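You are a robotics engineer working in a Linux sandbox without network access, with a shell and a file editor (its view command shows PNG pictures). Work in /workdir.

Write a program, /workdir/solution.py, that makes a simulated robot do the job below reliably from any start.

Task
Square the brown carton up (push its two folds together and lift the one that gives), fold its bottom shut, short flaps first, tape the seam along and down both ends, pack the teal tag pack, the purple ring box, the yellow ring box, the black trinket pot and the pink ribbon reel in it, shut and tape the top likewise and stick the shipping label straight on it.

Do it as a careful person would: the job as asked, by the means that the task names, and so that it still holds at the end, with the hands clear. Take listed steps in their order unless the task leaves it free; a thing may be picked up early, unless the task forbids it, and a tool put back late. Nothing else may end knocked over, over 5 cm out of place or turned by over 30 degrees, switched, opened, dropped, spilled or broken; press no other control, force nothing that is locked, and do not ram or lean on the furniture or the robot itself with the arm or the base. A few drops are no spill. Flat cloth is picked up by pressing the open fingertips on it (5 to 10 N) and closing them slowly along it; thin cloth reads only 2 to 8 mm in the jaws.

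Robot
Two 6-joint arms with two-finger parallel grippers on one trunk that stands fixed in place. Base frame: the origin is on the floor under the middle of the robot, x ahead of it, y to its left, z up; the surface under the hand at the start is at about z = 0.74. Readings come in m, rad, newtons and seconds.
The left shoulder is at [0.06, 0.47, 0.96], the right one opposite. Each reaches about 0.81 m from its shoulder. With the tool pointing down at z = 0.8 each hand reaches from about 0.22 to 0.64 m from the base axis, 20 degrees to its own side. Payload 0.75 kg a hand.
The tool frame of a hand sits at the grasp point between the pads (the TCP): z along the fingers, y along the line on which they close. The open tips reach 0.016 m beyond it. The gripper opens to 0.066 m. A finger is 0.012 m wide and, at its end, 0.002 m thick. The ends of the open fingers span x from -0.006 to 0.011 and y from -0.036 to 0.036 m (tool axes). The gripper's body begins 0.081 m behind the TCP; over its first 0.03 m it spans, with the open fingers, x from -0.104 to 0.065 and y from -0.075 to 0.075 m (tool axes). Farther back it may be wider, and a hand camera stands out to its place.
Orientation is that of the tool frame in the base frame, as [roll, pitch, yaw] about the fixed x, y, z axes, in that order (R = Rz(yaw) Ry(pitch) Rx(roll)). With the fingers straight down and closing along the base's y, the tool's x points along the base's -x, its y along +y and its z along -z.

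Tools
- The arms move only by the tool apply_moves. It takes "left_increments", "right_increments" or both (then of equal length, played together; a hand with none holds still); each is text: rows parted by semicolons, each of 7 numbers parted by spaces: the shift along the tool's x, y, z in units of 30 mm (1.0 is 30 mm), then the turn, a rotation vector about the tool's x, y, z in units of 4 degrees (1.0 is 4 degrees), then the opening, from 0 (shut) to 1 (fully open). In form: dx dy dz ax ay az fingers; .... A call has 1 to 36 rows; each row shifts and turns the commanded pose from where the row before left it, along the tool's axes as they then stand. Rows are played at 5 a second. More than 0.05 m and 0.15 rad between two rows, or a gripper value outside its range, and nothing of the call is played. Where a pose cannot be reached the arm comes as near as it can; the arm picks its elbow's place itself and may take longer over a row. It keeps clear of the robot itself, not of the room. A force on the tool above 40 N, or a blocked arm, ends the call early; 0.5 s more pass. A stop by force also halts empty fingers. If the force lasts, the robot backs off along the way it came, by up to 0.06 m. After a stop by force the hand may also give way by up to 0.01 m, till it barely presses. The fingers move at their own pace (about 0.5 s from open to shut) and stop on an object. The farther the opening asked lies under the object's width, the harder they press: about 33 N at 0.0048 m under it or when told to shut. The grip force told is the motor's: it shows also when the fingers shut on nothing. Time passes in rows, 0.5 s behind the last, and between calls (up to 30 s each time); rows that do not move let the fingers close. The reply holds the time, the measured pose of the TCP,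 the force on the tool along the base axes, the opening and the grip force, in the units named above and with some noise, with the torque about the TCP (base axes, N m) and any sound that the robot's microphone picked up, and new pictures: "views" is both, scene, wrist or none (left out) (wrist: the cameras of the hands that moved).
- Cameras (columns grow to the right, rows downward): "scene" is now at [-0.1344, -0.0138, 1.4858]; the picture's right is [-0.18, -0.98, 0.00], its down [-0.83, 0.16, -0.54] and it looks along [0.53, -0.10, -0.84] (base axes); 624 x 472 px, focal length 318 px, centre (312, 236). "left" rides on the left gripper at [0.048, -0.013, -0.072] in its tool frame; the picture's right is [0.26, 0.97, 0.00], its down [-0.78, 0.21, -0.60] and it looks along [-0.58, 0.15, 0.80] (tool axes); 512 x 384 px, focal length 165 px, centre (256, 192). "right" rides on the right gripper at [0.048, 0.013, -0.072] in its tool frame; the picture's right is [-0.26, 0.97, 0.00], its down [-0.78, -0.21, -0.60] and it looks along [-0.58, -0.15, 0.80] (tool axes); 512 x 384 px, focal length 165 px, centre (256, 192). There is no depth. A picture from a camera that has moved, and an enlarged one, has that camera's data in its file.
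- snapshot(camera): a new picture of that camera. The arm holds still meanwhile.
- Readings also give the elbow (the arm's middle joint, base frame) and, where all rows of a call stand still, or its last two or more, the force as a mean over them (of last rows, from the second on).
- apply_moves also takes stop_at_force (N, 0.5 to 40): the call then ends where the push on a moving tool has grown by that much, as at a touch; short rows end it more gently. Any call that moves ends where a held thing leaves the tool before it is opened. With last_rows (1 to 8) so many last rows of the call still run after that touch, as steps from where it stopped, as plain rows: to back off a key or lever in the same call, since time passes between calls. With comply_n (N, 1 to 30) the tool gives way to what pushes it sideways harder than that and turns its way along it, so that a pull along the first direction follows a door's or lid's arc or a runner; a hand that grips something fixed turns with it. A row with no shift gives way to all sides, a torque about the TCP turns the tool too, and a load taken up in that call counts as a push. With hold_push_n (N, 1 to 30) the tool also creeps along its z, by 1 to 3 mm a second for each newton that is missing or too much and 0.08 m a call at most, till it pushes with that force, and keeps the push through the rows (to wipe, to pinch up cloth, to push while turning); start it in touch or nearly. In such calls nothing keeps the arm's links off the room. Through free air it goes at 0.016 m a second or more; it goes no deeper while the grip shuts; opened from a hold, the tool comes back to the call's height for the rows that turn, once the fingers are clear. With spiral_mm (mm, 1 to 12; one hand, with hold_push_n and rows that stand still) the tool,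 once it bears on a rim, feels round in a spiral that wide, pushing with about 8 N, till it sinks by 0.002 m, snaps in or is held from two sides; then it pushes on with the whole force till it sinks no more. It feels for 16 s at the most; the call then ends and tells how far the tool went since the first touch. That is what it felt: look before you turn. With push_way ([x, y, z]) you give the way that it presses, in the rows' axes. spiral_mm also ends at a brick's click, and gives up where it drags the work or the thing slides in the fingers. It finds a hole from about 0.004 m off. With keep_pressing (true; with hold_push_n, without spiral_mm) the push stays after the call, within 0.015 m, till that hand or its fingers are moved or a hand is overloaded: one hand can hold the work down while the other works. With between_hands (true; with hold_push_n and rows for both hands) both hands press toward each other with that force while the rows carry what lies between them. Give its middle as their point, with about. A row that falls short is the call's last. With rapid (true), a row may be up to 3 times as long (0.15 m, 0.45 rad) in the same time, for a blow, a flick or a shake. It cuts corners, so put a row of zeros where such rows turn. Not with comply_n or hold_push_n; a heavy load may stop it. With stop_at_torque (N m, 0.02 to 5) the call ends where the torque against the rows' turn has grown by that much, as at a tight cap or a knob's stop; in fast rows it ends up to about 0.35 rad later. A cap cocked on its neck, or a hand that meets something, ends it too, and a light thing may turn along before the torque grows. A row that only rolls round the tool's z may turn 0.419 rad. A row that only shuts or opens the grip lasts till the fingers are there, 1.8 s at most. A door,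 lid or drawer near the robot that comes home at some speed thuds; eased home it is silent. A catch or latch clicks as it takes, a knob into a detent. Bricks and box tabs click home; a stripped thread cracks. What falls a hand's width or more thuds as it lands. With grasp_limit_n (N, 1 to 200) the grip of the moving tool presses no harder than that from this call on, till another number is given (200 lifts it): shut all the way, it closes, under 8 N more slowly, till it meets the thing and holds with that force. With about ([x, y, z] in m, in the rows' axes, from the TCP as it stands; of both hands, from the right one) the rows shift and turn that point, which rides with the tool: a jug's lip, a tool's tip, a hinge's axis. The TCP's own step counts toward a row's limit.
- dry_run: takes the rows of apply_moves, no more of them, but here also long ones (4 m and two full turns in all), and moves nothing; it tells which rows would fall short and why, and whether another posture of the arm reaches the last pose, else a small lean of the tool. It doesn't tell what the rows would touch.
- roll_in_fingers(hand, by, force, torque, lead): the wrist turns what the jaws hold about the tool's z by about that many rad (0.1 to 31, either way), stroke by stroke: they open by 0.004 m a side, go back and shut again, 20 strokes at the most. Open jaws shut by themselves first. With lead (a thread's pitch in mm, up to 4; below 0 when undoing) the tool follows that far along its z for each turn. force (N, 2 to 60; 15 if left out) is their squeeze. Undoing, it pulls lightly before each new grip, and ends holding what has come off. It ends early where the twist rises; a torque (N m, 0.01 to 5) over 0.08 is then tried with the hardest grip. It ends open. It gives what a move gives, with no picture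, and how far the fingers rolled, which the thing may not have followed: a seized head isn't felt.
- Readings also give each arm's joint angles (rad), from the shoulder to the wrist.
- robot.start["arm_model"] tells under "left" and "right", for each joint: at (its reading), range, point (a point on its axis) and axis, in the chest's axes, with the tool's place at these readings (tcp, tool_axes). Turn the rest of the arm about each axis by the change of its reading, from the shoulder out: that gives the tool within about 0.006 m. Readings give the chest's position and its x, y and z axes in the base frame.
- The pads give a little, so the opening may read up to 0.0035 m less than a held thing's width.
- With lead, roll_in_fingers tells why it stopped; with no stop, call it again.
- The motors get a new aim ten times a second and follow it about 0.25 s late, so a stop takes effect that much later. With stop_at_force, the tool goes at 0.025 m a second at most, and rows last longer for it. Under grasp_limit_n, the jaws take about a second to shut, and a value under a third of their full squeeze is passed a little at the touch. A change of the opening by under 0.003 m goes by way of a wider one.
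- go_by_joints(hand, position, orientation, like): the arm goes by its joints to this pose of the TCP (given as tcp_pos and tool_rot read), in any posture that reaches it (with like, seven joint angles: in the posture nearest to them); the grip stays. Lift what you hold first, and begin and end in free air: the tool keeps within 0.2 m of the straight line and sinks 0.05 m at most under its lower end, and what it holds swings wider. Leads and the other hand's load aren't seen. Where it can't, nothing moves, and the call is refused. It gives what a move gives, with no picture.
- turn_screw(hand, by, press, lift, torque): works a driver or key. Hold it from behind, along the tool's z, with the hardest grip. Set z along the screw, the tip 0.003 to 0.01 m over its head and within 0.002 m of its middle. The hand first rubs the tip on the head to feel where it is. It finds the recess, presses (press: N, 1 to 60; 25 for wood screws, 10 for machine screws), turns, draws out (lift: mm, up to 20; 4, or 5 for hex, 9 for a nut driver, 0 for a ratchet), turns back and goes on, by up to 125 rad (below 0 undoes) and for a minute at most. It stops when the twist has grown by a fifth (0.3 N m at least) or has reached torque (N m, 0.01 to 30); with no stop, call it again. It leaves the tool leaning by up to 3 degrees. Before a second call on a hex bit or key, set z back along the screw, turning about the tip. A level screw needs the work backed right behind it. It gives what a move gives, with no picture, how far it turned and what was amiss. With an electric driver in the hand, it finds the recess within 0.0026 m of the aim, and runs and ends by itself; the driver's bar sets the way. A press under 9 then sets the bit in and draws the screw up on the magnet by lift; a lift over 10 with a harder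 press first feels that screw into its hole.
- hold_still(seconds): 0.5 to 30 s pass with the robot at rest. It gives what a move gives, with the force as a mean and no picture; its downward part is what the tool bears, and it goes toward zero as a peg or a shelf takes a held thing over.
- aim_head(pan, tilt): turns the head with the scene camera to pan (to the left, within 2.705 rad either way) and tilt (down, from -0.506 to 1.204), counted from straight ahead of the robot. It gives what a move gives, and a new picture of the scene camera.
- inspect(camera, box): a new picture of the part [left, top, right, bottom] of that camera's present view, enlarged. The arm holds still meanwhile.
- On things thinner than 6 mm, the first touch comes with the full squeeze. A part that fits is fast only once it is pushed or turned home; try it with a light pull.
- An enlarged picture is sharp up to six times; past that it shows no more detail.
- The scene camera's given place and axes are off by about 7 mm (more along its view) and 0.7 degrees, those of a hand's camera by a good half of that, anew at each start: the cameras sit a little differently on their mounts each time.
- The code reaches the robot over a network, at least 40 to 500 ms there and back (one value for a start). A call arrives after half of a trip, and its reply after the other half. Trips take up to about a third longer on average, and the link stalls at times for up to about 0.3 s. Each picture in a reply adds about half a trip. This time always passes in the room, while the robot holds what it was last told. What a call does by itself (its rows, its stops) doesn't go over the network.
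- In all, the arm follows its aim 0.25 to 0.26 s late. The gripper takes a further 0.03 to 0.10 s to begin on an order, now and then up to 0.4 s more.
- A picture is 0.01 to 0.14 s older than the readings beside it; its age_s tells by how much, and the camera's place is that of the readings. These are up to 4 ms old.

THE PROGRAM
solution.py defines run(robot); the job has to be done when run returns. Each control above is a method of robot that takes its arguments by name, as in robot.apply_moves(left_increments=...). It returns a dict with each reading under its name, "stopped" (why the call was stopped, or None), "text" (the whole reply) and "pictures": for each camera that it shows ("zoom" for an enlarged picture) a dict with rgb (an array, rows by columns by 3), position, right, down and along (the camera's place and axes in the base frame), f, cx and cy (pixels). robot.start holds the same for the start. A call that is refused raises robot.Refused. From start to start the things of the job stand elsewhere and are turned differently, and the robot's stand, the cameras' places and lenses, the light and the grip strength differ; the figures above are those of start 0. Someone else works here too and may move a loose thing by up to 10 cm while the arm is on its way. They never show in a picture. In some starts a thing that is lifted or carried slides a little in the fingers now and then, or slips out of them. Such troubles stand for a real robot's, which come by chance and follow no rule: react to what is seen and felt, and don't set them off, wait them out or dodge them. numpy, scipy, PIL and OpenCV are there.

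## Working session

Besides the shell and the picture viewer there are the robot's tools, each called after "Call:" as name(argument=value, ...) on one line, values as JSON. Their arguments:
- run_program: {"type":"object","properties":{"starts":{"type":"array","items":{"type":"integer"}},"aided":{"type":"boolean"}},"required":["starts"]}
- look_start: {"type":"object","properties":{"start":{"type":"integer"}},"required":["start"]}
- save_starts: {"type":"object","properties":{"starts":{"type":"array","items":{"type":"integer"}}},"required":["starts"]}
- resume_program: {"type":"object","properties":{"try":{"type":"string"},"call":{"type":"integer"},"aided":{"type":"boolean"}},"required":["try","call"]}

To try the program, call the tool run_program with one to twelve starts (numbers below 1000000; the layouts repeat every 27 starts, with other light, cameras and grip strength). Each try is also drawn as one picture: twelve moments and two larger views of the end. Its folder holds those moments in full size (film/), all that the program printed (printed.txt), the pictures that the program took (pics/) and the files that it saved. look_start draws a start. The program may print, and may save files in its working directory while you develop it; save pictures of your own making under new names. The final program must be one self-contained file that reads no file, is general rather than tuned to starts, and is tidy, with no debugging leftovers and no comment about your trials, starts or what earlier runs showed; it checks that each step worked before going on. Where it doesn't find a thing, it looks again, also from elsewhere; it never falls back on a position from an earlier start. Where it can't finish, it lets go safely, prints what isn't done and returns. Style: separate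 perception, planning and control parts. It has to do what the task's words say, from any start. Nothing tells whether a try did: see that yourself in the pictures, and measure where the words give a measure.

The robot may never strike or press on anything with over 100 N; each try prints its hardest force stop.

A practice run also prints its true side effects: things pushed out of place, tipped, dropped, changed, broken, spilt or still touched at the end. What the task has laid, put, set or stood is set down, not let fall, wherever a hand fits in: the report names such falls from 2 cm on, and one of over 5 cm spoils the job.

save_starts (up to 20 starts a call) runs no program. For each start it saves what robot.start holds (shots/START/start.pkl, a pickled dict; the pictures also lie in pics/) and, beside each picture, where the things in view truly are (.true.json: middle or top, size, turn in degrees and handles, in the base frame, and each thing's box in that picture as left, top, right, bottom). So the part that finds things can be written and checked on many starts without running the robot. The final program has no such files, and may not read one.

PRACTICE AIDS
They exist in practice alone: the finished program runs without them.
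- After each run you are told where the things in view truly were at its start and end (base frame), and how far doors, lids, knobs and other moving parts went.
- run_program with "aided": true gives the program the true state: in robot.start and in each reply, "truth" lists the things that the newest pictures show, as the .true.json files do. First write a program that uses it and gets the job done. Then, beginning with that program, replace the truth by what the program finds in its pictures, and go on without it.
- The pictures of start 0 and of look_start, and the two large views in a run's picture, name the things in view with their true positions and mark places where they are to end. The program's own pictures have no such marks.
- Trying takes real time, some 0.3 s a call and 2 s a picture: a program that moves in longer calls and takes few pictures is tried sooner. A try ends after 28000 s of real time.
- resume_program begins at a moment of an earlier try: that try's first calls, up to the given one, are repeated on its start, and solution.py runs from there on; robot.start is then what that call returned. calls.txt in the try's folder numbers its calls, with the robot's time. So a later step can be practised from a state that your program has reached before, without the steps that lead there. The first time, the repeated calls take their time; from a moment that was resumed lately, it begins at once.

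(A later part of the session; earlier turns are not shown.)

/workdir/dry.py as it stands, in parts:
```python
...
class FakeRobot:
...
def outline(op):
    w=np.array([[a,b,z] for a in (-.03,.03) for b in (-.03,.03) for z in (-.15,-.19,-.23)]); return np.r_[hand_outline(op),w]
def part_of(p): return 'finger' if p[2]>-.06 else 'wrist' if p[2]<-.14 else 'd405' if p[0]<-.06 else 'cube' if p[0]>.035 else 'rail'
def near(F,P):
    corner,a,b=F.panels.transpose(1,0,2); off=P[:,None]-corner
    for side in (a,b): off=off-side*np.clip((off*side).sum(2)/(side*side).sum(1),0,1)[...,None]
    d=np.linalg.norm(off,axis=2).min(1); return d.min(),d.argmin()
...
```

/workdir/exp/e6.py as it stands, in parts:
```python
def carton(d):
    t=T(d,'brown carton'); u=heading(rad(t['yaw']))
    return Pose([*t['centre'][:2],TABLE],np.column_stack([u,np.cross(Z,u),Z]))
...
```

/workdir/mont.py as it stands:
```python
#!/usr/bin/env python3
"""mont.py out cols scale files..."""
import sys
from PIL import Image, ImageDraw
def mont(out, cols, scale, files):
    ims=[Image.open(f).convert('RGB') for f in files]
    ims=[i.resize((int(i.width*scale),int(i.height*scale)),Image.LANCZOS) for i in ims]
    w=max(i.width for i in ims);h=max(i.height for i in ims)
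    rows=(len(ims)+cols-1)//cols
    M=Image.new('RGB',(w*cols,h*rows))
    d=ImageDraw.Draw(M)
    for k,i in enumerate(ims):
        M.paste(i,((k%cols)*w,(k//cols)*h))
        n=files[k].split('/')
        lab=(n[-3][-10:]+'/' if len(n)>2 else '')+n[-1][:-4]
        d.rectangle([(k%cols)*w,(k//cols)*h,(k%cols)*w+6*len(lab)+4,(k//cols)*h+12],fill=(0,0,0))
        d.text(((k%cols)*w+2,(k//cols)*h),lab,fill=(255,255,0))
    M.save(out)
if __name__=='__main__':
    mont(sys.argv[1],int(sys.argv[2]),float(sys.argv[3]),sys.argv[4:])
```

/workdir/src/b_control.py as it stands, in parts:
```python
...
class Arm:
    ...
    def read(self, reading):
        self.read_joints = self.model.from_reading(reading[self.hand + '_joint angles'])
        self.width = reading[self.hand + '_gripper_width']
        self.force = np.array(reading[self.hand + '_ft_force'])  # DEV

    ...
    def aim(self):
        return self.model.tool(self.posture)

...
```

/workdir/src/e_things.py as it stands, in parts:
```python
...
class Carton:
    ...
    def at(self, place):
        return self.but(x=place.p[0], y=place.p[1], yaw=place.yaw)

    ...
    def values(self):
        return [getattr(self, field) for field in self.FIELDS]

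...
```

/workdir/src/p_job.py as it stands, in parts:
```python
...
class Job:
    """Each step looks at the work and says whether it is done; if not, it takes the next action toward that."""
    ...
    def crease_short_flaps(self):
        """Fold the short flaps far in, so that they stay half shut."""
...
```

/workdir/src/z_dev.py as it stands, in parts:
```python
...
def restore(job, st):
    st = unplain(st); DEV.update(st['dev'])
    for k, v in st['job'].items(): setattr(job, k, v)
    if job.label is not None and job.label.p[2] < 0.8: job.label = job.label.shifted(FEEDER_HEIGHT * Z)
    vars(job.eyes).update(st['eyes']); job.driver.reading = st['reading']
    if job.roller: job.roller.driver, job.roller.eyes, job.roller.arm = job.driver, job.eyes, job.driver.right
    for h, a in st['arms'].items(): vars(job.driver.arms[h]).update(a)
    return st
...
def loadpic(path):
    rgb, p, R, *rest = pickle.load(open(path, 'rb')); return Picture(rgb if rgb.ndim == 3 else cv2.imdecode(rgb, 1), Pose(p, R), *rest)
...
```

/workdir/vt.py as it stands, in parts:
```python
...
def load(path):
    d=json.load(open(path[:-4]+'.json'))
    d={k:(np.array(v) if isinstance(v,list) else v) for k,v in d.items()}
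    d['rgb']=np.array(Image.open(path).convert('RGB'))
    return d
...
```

View /workdir/runs/080_start11/film.png

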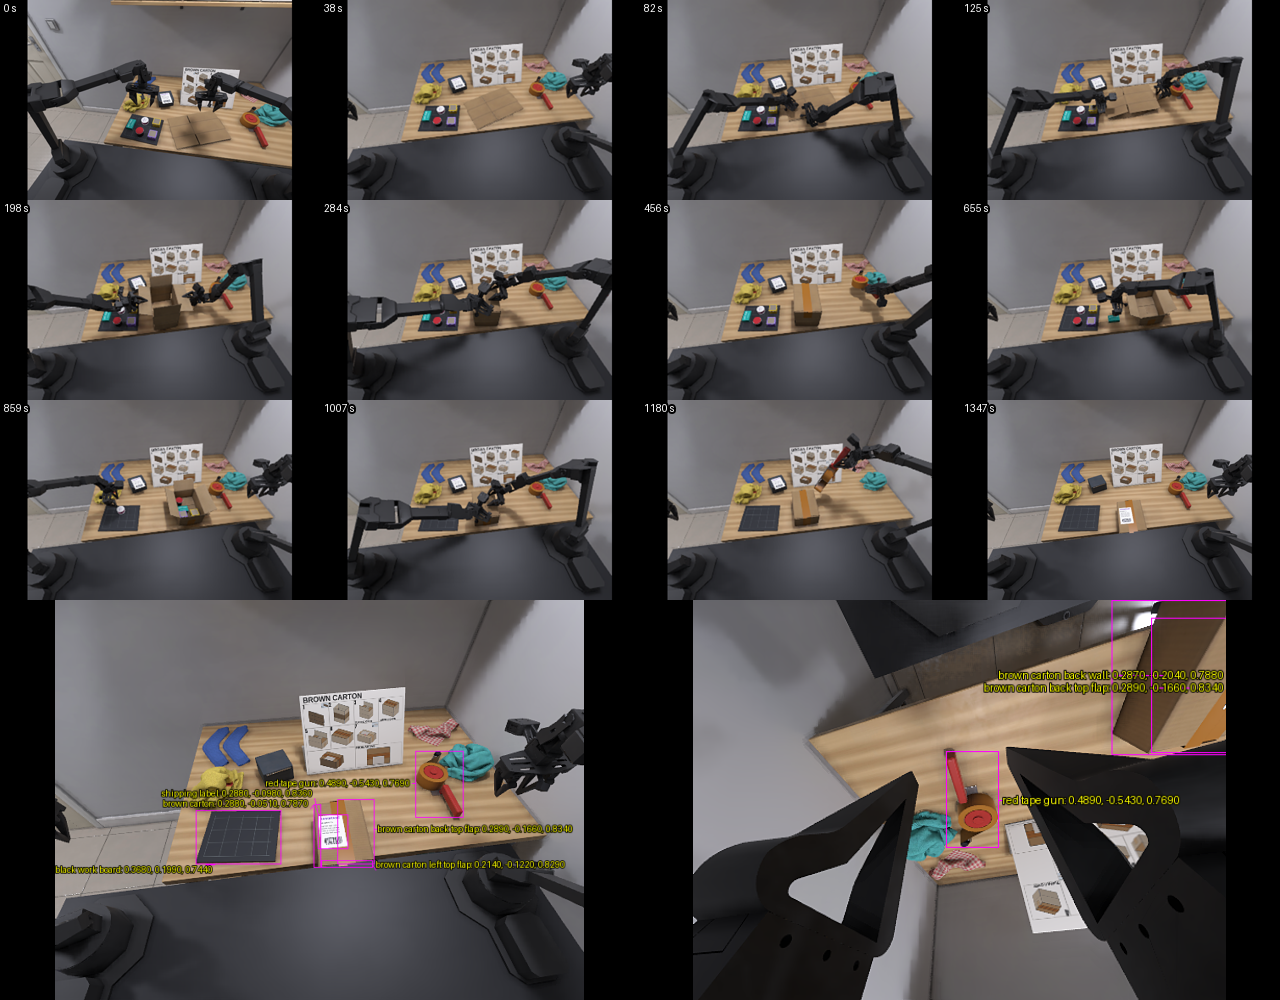

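```bash
cd /workdir; W=210 ./lg 80 11 "== step 11" | grep -v TEXT
```

```text
== step 11 call 421 t 909 
  SEE upright 0.365 -0.255 -0 sh92 fl [-58 -25 -54 -36] q0.57 | err [-5.  3.  2.] btf=-56 ltf=-27 bw=92 lw=88 bbf=90 lbf=90 rtf=-33
  pinch [2.4, 2.3]
== step 11 call 431 t 928 
  SEE upright 0.383 -0.095 0 sh93 fl [-58   0 -52 -39] q0.65 | err [-7.  2.  2.] btf=-52 ftf=-56 bw=92 ltf=-27 fbf=90 bbf=90 lw=88
  [creased] l e[ 3. -1.  3.] F[-3.  4.  3.] w0.0 | r e[2. 1. 5.] F[-6. -4.  6.] w0.0 ltf=119 rtf=117 lw=88 rw=88 lbf=90 rbf=90 bw=92 fbf=90
== step 11 call 439 t 955 
  SEE upright 0.384 -0.096 -1 sh93 fl [-58  70 -53  67] q0.69 | err [-6.  3.  2.] btf=-52 bw=92
  [wedged] r e[ -3.  -4. -10.] F[ 0. -1.  1.] w46.5 bw=92 bbf=90 ftf=-56 btf=-52 rtf=95 ltf=101 fbf=90 rbf=90
  [closed] l e[ 3. -1. -1.] F[-0.  2. 16.] w66.0 ftf=91 bw=92 bbf=90 rtf=93 btf=-52 ltf=102 fbf=90 lbf=90
  [closed] r e[ 1. -2.  0.] F[-2. -2.  8.] w66.0 ftf=90 btf=90 rtf=90 bw=92 ltf=90 fbf=90 bbf=90 rw=88
  [straddled] l e[-1. -1. -6.] F[ 1. -1. 20.] w66.1 ltf=90 lw=88 ftf=90 btf=90 lbf=90 bw=92 fbf=90 bbf=90
  SEE upright 0.379 -0.102 0 sh91 fl [90 95 90 95] q0.00 | err [-5.  3.  2.] ltf=90 lw=88 ftf=90 btf=90 lbf=90 bw=92 fbf=90 bbf=90
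  tape [ 0.515 -0.531  0.74 ] -2 q0.58 c0.38 
  tape [ 0.518 -0.534  0.74 ] -0 q0.56 c0.35 err [-1.  2.]
== step 11 call 475 t 1051 gun
   roll [138 -44] l5 f[0. 0.] e[ 0  1 -1] true[1 1 3] l4 give[0 0 0] trim[1 0 2] a33 q0.61 w21.8 
   roll [128 -48] l3 f[0. 0.] e[1 1 0] true[ 3 -1  4] l2 give[0 0 0] trim[ 0 -1  1] a33 q0.64 w21.8 
   roll [124 -48] l3 f[-5.5  0. ] e[ 4 -1 -9] true[ 6 -2 -5] l4 give[ 9  0 -1] trim[0 0 7] a34 q0.61 w21.9 rip
  #483 heard: snap, rip
   roll [124 -30] l3 f[-6.  0.] e[ 5  0 -4] true[ 6 -1 -1] l6 give[17  0 -2] trim[0 0 9] a34 q0.62 w22.5 snap, rip
   roll [124 -12] l3 f[-6.  0.] e[2 1 4] true[ 5 -1  6] l7 give[17  2  0] trim[0 0 7] a33 q0.60 w22.9 rip
   roll [131  -6] l10 f[0. 0.] e[ 2  0 -3] true[ 4 -2  0] l9 give[0 0 0] trim[0 0 8] a34 q0.63 w21.8 
   roll [130  24] l17 f[0. 0.] e[-1  0  1] true[ 0 -1  4] l15 give[0 0 0] trim[0 1 7] a34 q0.62 w21.8 
   roll [103  23] l17 f[0. 0.] e[2 1 2] true[ 1 -1  4] l16 give[0 0 0] trim[0 0 6] a33 q0.64 w21.8 
   roll [104  15] l16 f[ 0.  -6.5] e[-4 -3 -6] true[-2 -6 -3] l15 give[-1  0 -1] trim[2 2 6] a34 q0.65 w21.8 
   roll [104  15] l16 f[ 0.  -7.5] e[-1 -1 -6] true[ 1 -1 -3] l15 give[ 0  0 -1] trim[3 3 6] a33 q0.65 w21.8 rip
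   roll [66 15] l19 f[ 0.  -6.5] e[-1  0 -5] true[ 3 -1 -3] l18 give[-5  1  1] trim[0 4 6] a33 q0.61 w21.8 rip
   roll [28 15] l24 f[ 0.  -6.5] e[ 4 -1 -5] true[ 5 -2 -3] l22 give[-1  0 -1] trim[0 3 6] a34 q0.64 w21.8 rip
   roll [-10  15] l31 f[ 0.  -6.5] e[-1  1 -5] true[-1  1 -4] l29 give[-1  0 -2] trim[1 3 6] a34 q0.64 w21.8 rip
   roll [-48  15] l38 f[ 0.  -6.5] e[ 1 -2 -4] true[ 2 -2 -4] l37 give[ 0  0 -1] trim[1 4 6] a34 q0.67 w21.8 
   roll [-48  15] l38 f[ 0.  -7.5] e[ 1 -1 -4] true[ 2  0 -4] l37 give[-1  1 -1] trim[-1  5  6] a33 q0.65 w21.8 rip
   roll [-74  15] l44 f[ 0.  -6.5] e[ 1  0 -4] true[ 0  1 -5] l43 give[ 0  0 -1] trim[-1  4  6] a34 q0.66 w21.8 
   roll [-74  15] l44 f[ 0.  -7.5] e[ 1  0 -4] true[ 1  1 -4] l44 give[ 0 -1 -2] trim[-2  4  6] a34 q0.66 w21.8 rip
   roll [-98  15] l49 f[ 0.  -6.5] e[ 1  1 -4] true[ 0  2 -5] l48 give[ 0  0 -1] trim[-3  3  6] a34 q0.67 w21.8 rip
== step 11 call 519 t 1129 edge
   roll [-108   22] l51 f[0. 0.] e[3 3 4] true[4 3 4] l52 give[0 0 0] trim[-5  1  2] a34 q0.66 w21.8 
   roll [-132   16] l54 f[0. 0.] e[2 2 3] true[4 2 3] l55 give[0 0 0] trim[-6  0  0] a34 q0.65 w21.8 
   roll [-128  -11] l56 f[0. 0.] e[0 0 1] true[2 0 0] l57 give[0 0 0] trim[-7  1 -1] a33 q0.64 w21.8 
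   roll [-122  -12] l56 f[6. 0.] e[ 1  0 -3] true[ 1 -2 -5] l55 give[-5  0 -6] trim[-7  1 -3] a33 q0.64 w21.7 rip
   roll [-122  -30] l56 f[6. 0.] e[ 2  1 -2] true[ 1  0 -5] l53 give[ -7   1 -10] trim[-7  1 -4] a33 q0.62 w22.0 rip
  #530 heard: rip, snap, rip
   roll [-122  -48] l56 f[6. 0.] e[ 1  0 -3] true[ 2  0 -4] l52 give[-11   0 -14] trim[-7  0 -5] a33 q0.61 w22.5 rip, snap, rip
   roll [-122  -48] l47 f[4. 0.] e[ 1  0 -3] true[ 2  0 -2] l43 give[-14  -1 -12] trim[-7  0 -3] a33 q0.62 w22.5 
  #534 heard: snap
   roll [-122  -48] l41 f[4. 0.] e[-1  1 -1] true[ 0  0 -1] l36 give[-15   0 -10] trim[-7 -1 -2] a33 q0.62 w22.5 snap
   roll [-142  -48] l45 f[0. 0.] e[-12  -3 -12] true[-13  -4 -13] l40 give[0 0 0] trim[-8  1 -1] a33 q0.62 w22.5 
  [gun down] r e[ 2. -0.  1.] F[-3.  1.  2.] w21.8 bw=93 bbf=90 btf=90
== step 11 call 548 t 1204 
  SEE upright 0.378 -0.101 -1 sh92 fl [91 95 86 22] q0.57 | err [-7.  4.  2.] bw=93
  tape seam [-0.43 -0.48 -0.53 -0.57 -0.6  -0.65 -0.67 -0.69 -0.72 -0.73 -0.77 -0.76 -0.76 -0.76] across [-24  22]
  tape near end [-0.43 -0.42 -0.42 -0.41 -0.38 -0.35 -0.33 -0.32] across [-24  22]
  tape far end [-0.44 -0.43 -0.33 -0.32 -0.31 -0.31 -0.3  -0.29] across [-20  32]
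  shares {'seam': (1.0), 'near end': (1.0), 'far end': (1.0)}
== step 12 call 553 t 1218 
  SEE upright 0.378 -0.101 -0 sh92 fl [91 95 85 21] q0.57 | err [-7.  4.  2.] bw=93
  shipping [ 0.616 -0.074  0.815] 2 q0.38 c0.50 err [  -2. -140.]
  shipping [ 0.616 -0.074  0.815] 2 q0.37 c0.33 err [  -2. -140.]
  shipping [0.611 0.07  0.815] 19 q0.66 c0.23 err [-7.  4.]
  shipping [0.611 0.07  0.815] 19 q0.73 c0.13 err [-7.  4.]
  [at label] l e[-0.  0. -0.] F[-3.  3.  1.] w24.5 rw=87 rtf=90 ftf=90 fbf=90 btf=90
  [pinched] l e[-1. -1. -2.] F[ 6. -6. -2.] w0.3 rw=87 rtf=90 ftf=90 fbf=90 btf=90
   {'name': 'shipping label', 'centre': [0.62, 0.066, 0.822], 'size': [0.076, 0.114, 0.0], 'yaw': -71.0, 'tilt': 0, 'foot_top_z': [0.815, 0.829]}
  shipping [0.576 0.02  0.815] 17 q0.40 c0.08 err [ 61. -14.]
  [hanging] l e[-1. -0. -0.] F[-1.  3.  0.] w0.3 | r e[ 1.  0. -2.] F[-4. -4. -2.] w39.9 ftf=90 ltf=90 btf=90 rtf=90 lw=87 rw=87 bw=93 lbf=90
   {'name': 'shipping label', 'centre': [0.391, -0.076, 0.917], 'size': [0.076, 0.114, 0.0], 'yaw': -90.0, 'tilt': 34, 'foot_top_z': [0.888, 0.946]} L [ 0.3356 -0.064   0.9448]
  [laid] l e[-0. -0. -1.] F[-2.  4.  2.] w0.3 | r e[ 2.  1. -2.] F[-3. -4. -1.] w39.9 ltf=90 ftf=90 btf=90 lw=87 lbf=90 fbf=90 rtf=90 bw=93
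   {'name': 'shipping label', 'centre': [0.389, -0.076, 0.848], 'size': [0.076, 0.114, 0.0], 'yaw': -90.0, 'tilt': 3, 'foot_top_z': [0.834, 0.862]} L [ 0.3286 -0.0637  0.8612]
  [opened] l e[ 0. -0. -2.] F[-1. -0. -3.] w12.3 | r e[ 2. -1. -2.] F[ 2.  2. 13.] w39.4 ftf=90 rtf=90 ltf=90 btf=90 rw=87 lw=87 fbf=90 lbf=90
   {'name': 'shipping label', 'centre': [0.389, -0.076, 0.847], 'size': [0.076, 0.114, 0.0], 'yaw': -90.0, 'tilt': 1, 'foot_top_z': [0.834, 0.86]} L [ 0.3326 -0.0638  0.8648]
  [withdrawn] l e[ 0.  0. -0.] F[ 0. -1. -3.] w12.3 | r e[ 2. -1. -2.] F[ 1.  0. 13.] w39.4 ftf=90 rtf=90 btf=90 rw=87 ltf=90 fbf=90 bw=93 bbf=90
   {'name': 'shipping label', 'centre': [0.385, -0.076, 0.835], 'size': [0.076, 0.114, 0.0], 'yaw': -90.0, 'tilt': 1, 'foot_top_z': [0.834, 0.836]} L [ 0.2824 -0.0626  0.9258]
  [rubbed] l e[-2. -1. -4.] F[1. 0. 0.] w12.3 | r e[ 7. -5. -2.] F[5. 4. 6.] w19.6 rtf=90 ftf=90 btf=90 rw=87 fbf=90 ltf=90 bw=93 bbf=90
   {'name': 'shipping label', 'centre': [0.301, -0.082, 0.835], 'size': [0.076, 0.114, 0.0], 'yaw': -86.0, 'tilt': 0, 'foot_top_z': [0.834, 0.836]} L [0.2225 0.5113 1.0279]
  ASTRAY range(0, 19) {'right': (array([ 1.04,  0.5 ,  1.57, -0.22,  0.97,  1.17]), array([ 0.91,  0.5 ,  1.55, -0.3 ,  0.94,  1.15]))} {'right_increments': '0.1060 -0.0661 0.1901 0.1470 0.1545 -0.0116 0.8182; 
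left_tcp_pos: [0.2277, 0.5141, 1.0283]
left_tool_rot: [3.138, 0.117, -3.128]
left_ft_force: [-0.1, -0.3, 0.2]
left_moment: [0.02, 0.03, 0.03]
left_gripper_width: 0.0123
left_grasp_force: 0.0
left_joint angles: [-0.288, -0.705, 0.0, 2.276, 0.028, 1.457, -0.278]
left_elbow: [-0.0822, 0.4306, 1.2267]
right_tcp_pos: [0.4058, -0.1084, 0.8669]
right_tool_rot: [3.112, 0.29, 3.034]
right_ft_force: [-2.0, -2.2, 0.2]
right_moment: [0.05, -0.04, 0.01]
right_gripper_width: 0.0536
right_grasp_force: 0.6
right_joint angles: [0.897, 0.499, 0.0, 1.546, -0.283, 0.934, 1.15]
right_elbow: [0.1811, -0.3164, 1.1928]
right joints allow a turn about the tool's z of: [1.92, -4.189]
chest position: [-0.0001, 0.0, 0.9598]
chest axes: [[1.0, 0.0, 0.0], [0.0, 1.0, 0.0], [0.0, 0.0, 1.0]]
head pan, tilt: [-0.122, 0.878]
stops so far: 1
stopped in row 19 (right hand): the arm was blocked (hand on something outside); the commanded pose is now the measured one
Trying again, as a move ended early: stopped in row 19 (right hand): the arm was blocked (hand on something outside); the commanded pose is now the measured one.
== step 12 call 599 t 1296 
  SEE upright 0.287 -0.122 -3 sh89 fl [ 6 99 69  9] q0.49 | err [-5.  3.  2.] bw=93 btf=90 ltf=90
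  shipping [ 0.29  -0.094  0.837] -2 q0.76 c0.21 err [-7.  3.]
  [rubbed] l e[-1.  0. -2.] F[ 0. -0. -1.] w35.2 | r e[ 7. -6. -2.] F[3. 2. 3.] w19.6 ftf=90 ltf=90 btf=90 lw=87 rtf=90 fbf=90 lbf=90 bw=93
   {'name': 'shipping label', 'centre': [0.288, -0.098, 0.835], 'size': [0.076, 0.114, 0.0], 'yaw': -92.0, 'tilt': 0, 'foot_top_z': [0.835, 0.836]} L [0.2222 0.5117 1.0274]
  [rubbed] l e[-1. -0. -2.] F[ 0. -0.  1.] w35.2 | r e[ 8. -4. -2.] F[5. 2. 4.] w53.7 ftf=90 ltf=90 btf=90 lw=87 rtf=90 fbf=90 lbf=90 bw=93
   {'name': 'shipping label', 'centre': [0.288, -0.098, 0.835], 'size': [0.076, 0.114, 0.0], 'yaw': -92.0, 'tilt': 0, 'foot_top_z': [0.835, 0.836]} L [0.2223 0.5115 1.0274]
== step 12 call 617 t 1337 
  SEE upright 0.277 -0.124 -2 sh89 fl [ 5 97 70  2] q0.51 | err [-7.  3.  2.] bw=93 btf=90 ltf=90
  shipping [ 0.282 -0.095  0.837] -1 q0.76 c0.22 err [-6.  3.]
The label lies 1 degrees askew, 4 mm from its spot.
ALL DONE
== step 13 call 621 t 1337 end
```

```bash
cd /workdir; ls runs/080_start11/ | grep -E "^(t0|l0)" | tr '\n' ' '; ./py <<'E'
import glob
ims=[]
for f in sorted(glob.glob('runs/080_start11/t05*.pic'))+sorted(glob.glob('runs/080_start11/l05*_right.pic'))[:2]+sorted(glob.glob('runs/080_start11/l05*_scene.pic'))[:4:3]:
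    p=loadpic(f); n='tmp/_%s.png'%os.path.basename(f)[:-4]; cv2.imwrite(n,p.rgb[...,::-1]); ims.append(n)
os.system('python3 mont.py tmp/m.png 3 1 '+' '.join(ims))
E
```

```text
l0568_left.pic l0569_right.pic l0570.pkl l0570_scene.pic l0573_left.pic l0574_right.pic l0575.pkl l0575_scene.pic l0580_left.pic l0581_right.pic l0582.pkl l0582_scene.pic l0584_left.pic l0585_right.pic l0586.pkl l0586_scene.pic l0592_left.pic l0593_right.pic l0594.pkl l0594_scene.pic l0608_left.pic l0609_right.pic l0610.pkl l0610_scene.pic l0614_left.pic l0615_right.pic l0616.pkl l0616_scene.pic t0222.pic t0222_near.png t0222_seam.png t0224.pic t0224_far.png t0550.pic t0550_near.png t0550_seam.png t0552.pic t0552_far.png 
```

View /workdir/tmp/m.png

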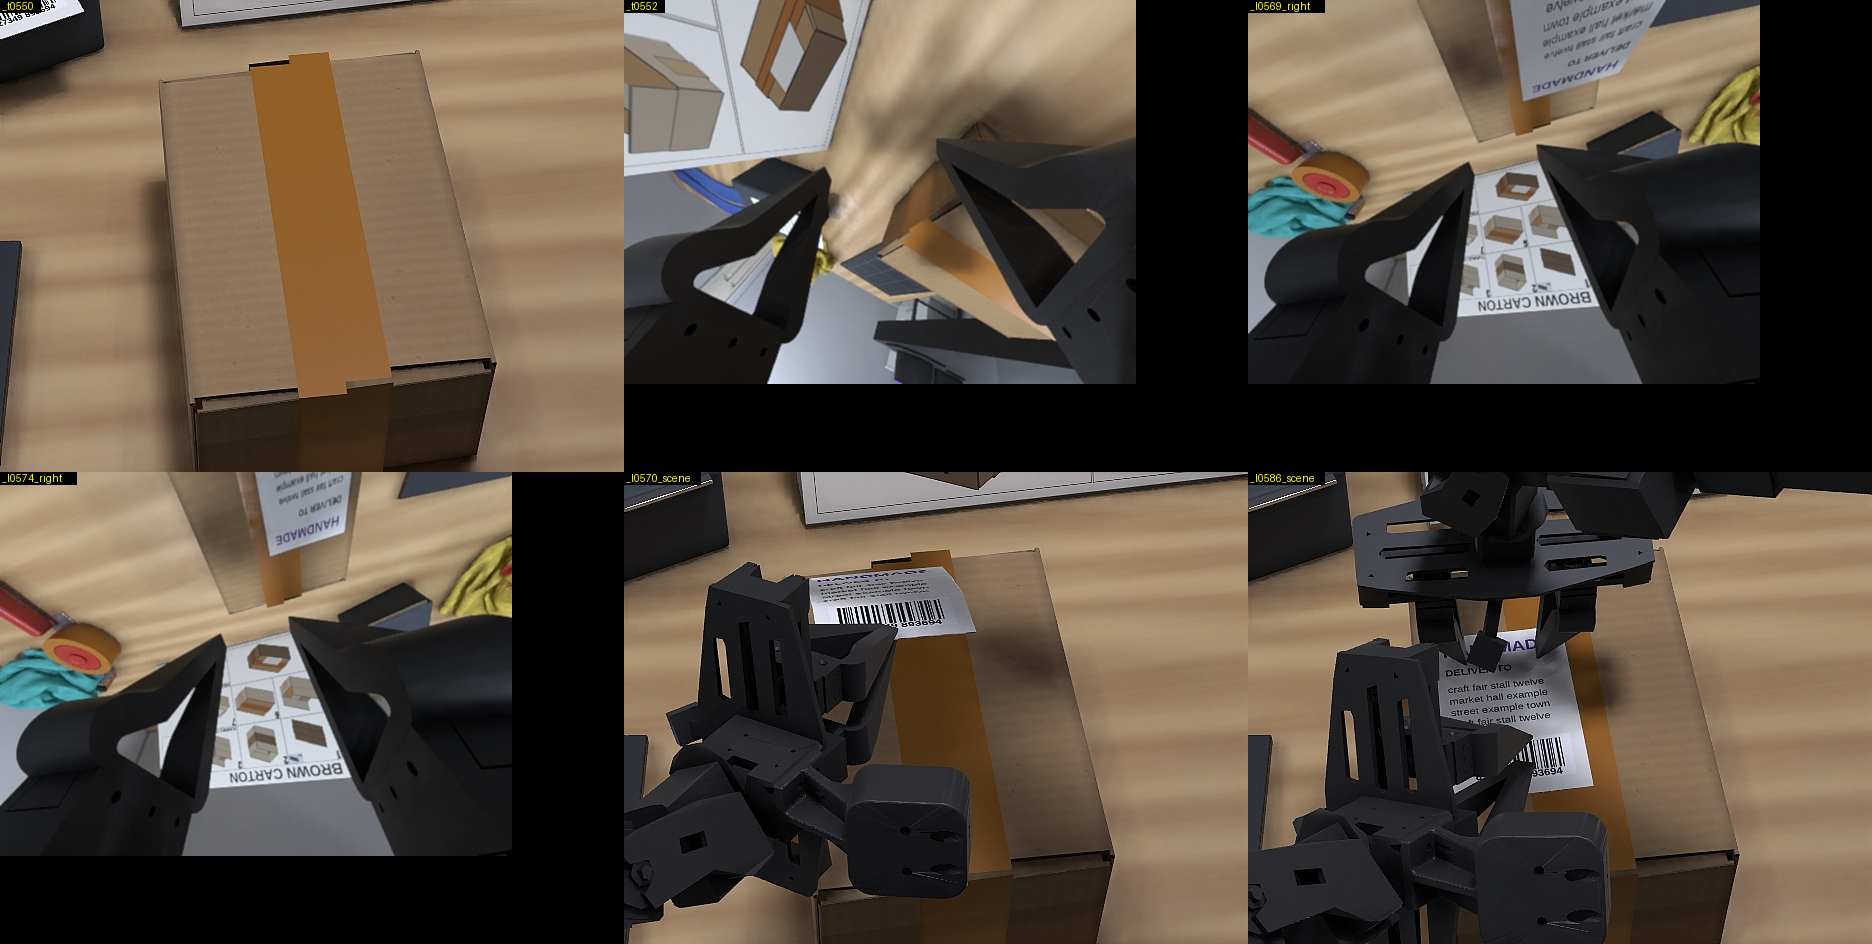

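```bash
cd /workdir; cat > lg <<'E'
#!/bin/bash
# lg RUN START [from-pattern [to-pattern]] : compact log
f=runs/$(printf %03d $((10#$1)))_start$2/log.txt
sed -n "/${3:-== step}/,${4:+/$4/}${4:+p}$([ -z "$4" ] && echo '$p')" $f | grep -v -E '^\s+\[[a-z_]+ #|^\s{6,}(\[|None)|short \[|^calibration|^  touch|TEXT|^(left|right)[_ ]|^chest|^head pan|^stops so' | { [ -n "$R" ] && cat || grep -v '^   roll'; } | cut -c1-${W:-150}
E
./lg 80 1 "== step 2" | sed -n '1,60p'
```

```text
== step 2 call 37 t 28 
  SEE lying 0.445 -0.108 -62 sh3 fl [ 0  0  0 -1] q0.59 | err [ 4.  3. -0.] 
  [dragged] l e[5. 0. 1.] F[ 6. -6.  5.] w0.0 | r e[-1.  2. -0.] F[-4. -2. 14.] w0.0 lw=2 bw=178
== step 2 call 50 t 69 
  SEE lying 0.451 -0.089 -81 sh3 fl [0 0 0 0] q0.58 | err [ 4.  4. -0.] lw=2 bw=178
  [dragged] l e[-5. -5. -0.] F[ 4. -6.  6.] w0.0 | r e[ 5. -2.  1.] F[-3. -3. 12.] w0.0 lw=2 bw=178
== step 2 call 61 t 85 
  SEE lying 0.447 -0.090 -83 sh3 fl [0 0 0 0] q0.59 | err [ 4.  3. -0.] lw=2 bw=178
  [under 0] r e[-3.  0. -2.] F[-5. -4.  5.] w66.0 lw=2 bw=178
== step 2 call 74 t 112 
  SEE lying 0.450 -0.088 -83 sh4 fl [  0   0   0 -18] q0.58 | err [ 4.  4. -0.] lw=2 lbf=-20 bw=178
  [under] r e[-0. -7. -2.] F[ 2. -4.  0.] w66.0 lbf=-19 bw=178 lw=2
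  [lifted] l e[-2. -2. -1.] F[-4.  4. 19.] w0.0 | r e[ 3. -3. -1.] F[ 0. -1. -3.] w66.0 lbf=-15 bw=129 lw=51
== step 2 call 87 t 137 
  SEE lying 0.456 -0.093 -84 sh18 fl [0 0 0 0] q0.56 | err [-1.  1. -0.] lbf=-15 bw=165 lw=15
== step 2 call 96 t 157 
  SEE lying 0.467 -0.103 -84 sh29 fl [  0   0   0 -14] q0.57 | err [ 5.  2. -0.] lbf=-15 lw=28 bw=152
  pinch [4.3]
  [hanging] r e[-1. -2. -4.] F[ 3.  5. -0.] w2.5 bw=139 lbf=-15 lw=41
  SEE upended 0.404 -0.096 -1 sh40 fl [  6   5  -3 -23] q0.50 | err [10.  3. -8.] bbf=-3 bw=141 rw=39 lbf=-15
  pinch [4.2, 2.7]
== step 2 call 122 t 223 
  SEE upended 0.360 -0.084 -0 sh90 fl [-37   3 -67 -25] q0.64 | err [ 5.  2. -0.] fbf=-35 bbf=-54 bw=90 rw=90 lbf=-15
== step 3 call 123 t 223 
  SEE upended 0.360 -0.084 -0 sh90 fl [-37   3 -68 -25] q0.64 | err [ 5.  2. -0.] fbf=-35 bbf=-54 bw=90 rw=90 lbf=-15
Trying again, as the carton is no longer where it was seen.
== step 3 call 129 t 241 
Trying again, as the carton is not to be seen.
== step 3 call 140 t 281 
Trying again, as the carton is not to be seen.
== step 3 call 151 t 320 
Trying again, as the carton is not to be seen.
NOT DONE: halted in step 3
== step 3 call 162 t 364 end
```

View /workdir/runs/080_start1/film.png

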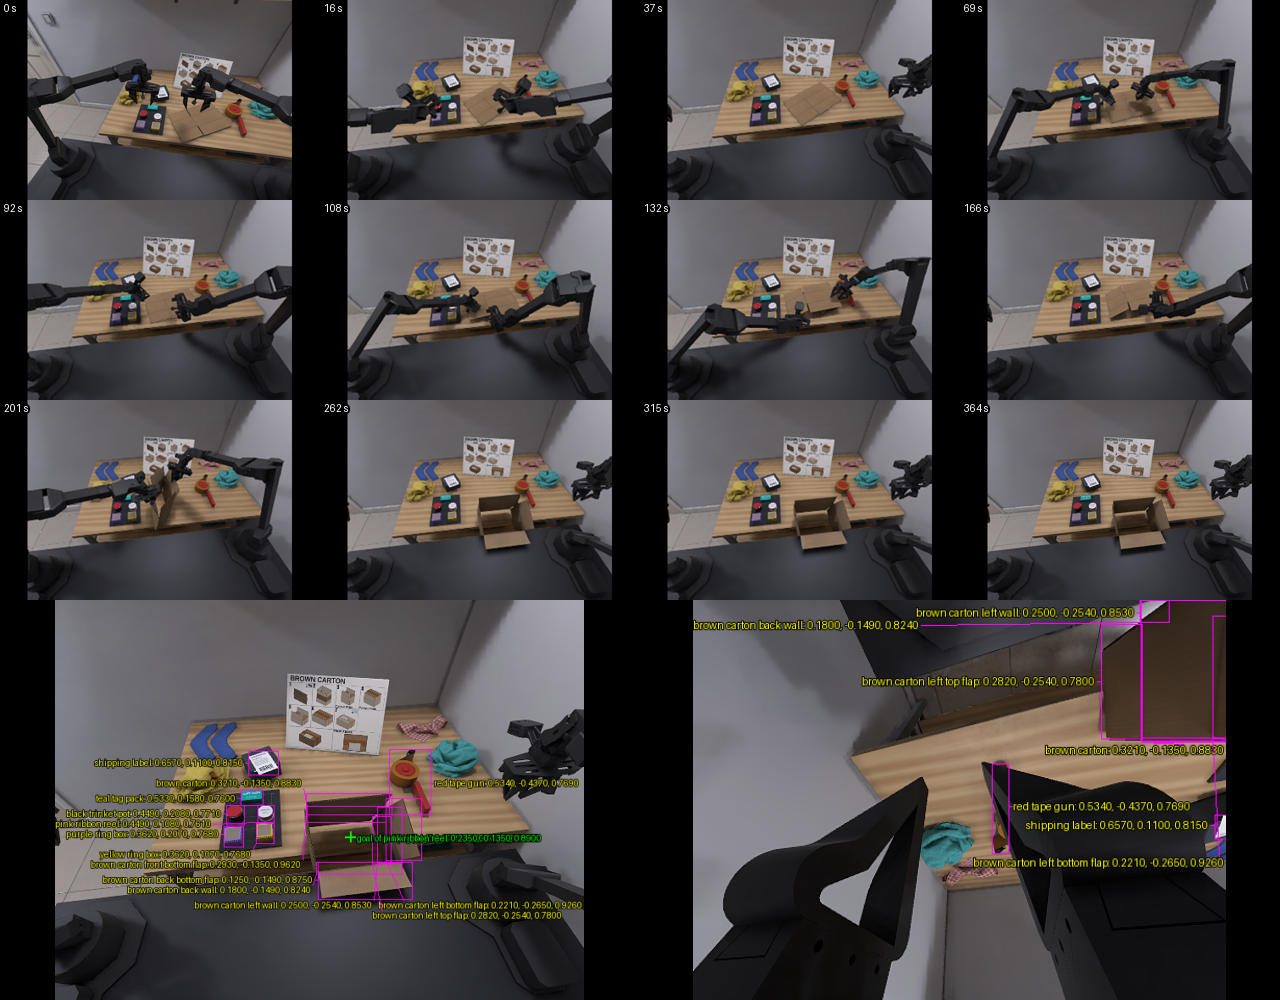

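```bash
cd /workdir; sed -n 120,130p runs/080_start1/calls.txt; cat > tmp/from_ck.py <<'E'
import sys; sys.path.insert(0,'/workdir')
from dry import *
def job_at(path):
    job=Job(FakeRobot()); restore(job,pickle.load(open('/workdir/runs/'+path+'.pkl','rb'))); DEV['pics']=False
    return job
class Stop(Exception): pass
def watch(job,n=1,verbose=True):
    d=job.driver; c=[0]
    def play(paths,free=(),**o):
        N=max(map(len,paths.values()))
        for k in range(N):
            out=[]
            for h,p in paths.items():
                a=d.arms[h]; a.posture,a.opening,a.push=p[min(k,len(p)-1)]; a.read_joints=a.posture-a.offsets
                O=outline(a.opening); v,i=near(job.carton.figure,a.aim.at(O)); out.append('%s %s %s %3d %s'%(h[0],np.degrees(a.posture).round().astype(int),a.aim.p.round(3),v*1000,part_of(O[i])))
            if verbose and (k%2==0 or k==N-1): sys.stdout.write('%d %s\n'%(k,' | '.join(out)))
        c[0]+=1
        if c[0]>=n: raise Stop()
    d.play=play
E
python3 - <<'E'
exec(open('/workdir/tmp/from_ck.py').read())
job=job_at('080_start1/ck_0123'); watch(job)
try: job.crease_short_flaps()
except Stop: pass
E
ls runs/080_start1 | grep -E "^v012"
```

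```text
120 220.1 s apply_moves
121 221.6 s apply_moves
122 222.8 s apply_moves
123 222.9 s inspect
124 224.6 s inspect
125 230.8 s apply_moves
126 230.9 s inspect
127 233.4 s apply_moves
128 234.4 s apply_moves
129 241.1 s apply_moves
130 241.2 s inspect
0 l [-57   6 107 -16  24 -45] [0.32  0.036 0.989]  13 finger | r [  7   5 121  65  68 -34] [ 0.378 -0.26   0.97 ]  32 finger
2 l [-58   8 102 -15  29 -35] [0.308 0.019 1.001]  29 finger | r [ 10   9 110  61  71 -37] [ 0.406 -0.244  0.985]  39 finger
4 l [-60   9  97 -15  35 -25] [0.294 0.004 1.012]  42 finger | r [ 12  13 100  56  73 -41] [ 0.431 -0.227  0.999]  52 finger
6 l [-62  10  92 -14  40 -15] [ 0.28  -0.009  1.024]  38 finger | r [ 15  18  89  51  76 -44] [ 0.454 -0.21   1.012]  67 finger
8 l [-64  11  88 -14  46  -6] [ 0.265 -0.021  1.037]  42 finger | r [ 17  22  78  47  79 -47] [ 0.474 -0.192  1.024]  56 finger
10 l [-65  13  83 -13  51   4] [ 0.249 -0.03   1.049]  54 finger | r [ 20  26  67  42  82 -50] [ 0.492 -0.175  1.035]  52 finger
12 l [-67  14  78 -13  57  14] [ 0.232 -0.038  1.062]  69 finger | r [ 22  31  57  37  84 -53] [ 0.506 -0.157  1.046]  58 finger
14 l [-69  15  73 -12  62  24] [ 0.216 -0.043  1.074]  86 finger | r [ 25  35  46  33  87 -56] [ 0.518 -0.141  1.056]  70 finger
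16 l [-70  22  69 -12  59  23] [ 0.217 -0.077  1.042]  57 finger | r [ 27  39  35  28  90 -59] [ 0.527 -0.124  1.067]  82 finger
18 l [-71  26  67 -12  58  22] [ 0.216 -0.093  1.024]  45 finger | r [ 30  43  34  27  86 -58] [ 0.528 -0.091  1.034]  51 finger
19 l [-71  26  67 -12  58  22] [ 0.216 -0.093  1.024]  45 finger | r [ 32  45  34  27  83 -57] [ 0.527 -0.074  1.017]  36 finger
v0123_28.jpg
v0124_29.jpg
v0126_30.jpg
```

```bash
cd /workdir; r=runs/080_start1; python3 mont.py tmp/m.png 3 1 $r/v0124_29.jpg $r/v0126_30.jpg $r/v0130_*.jpg
```

```text
(no output)
```

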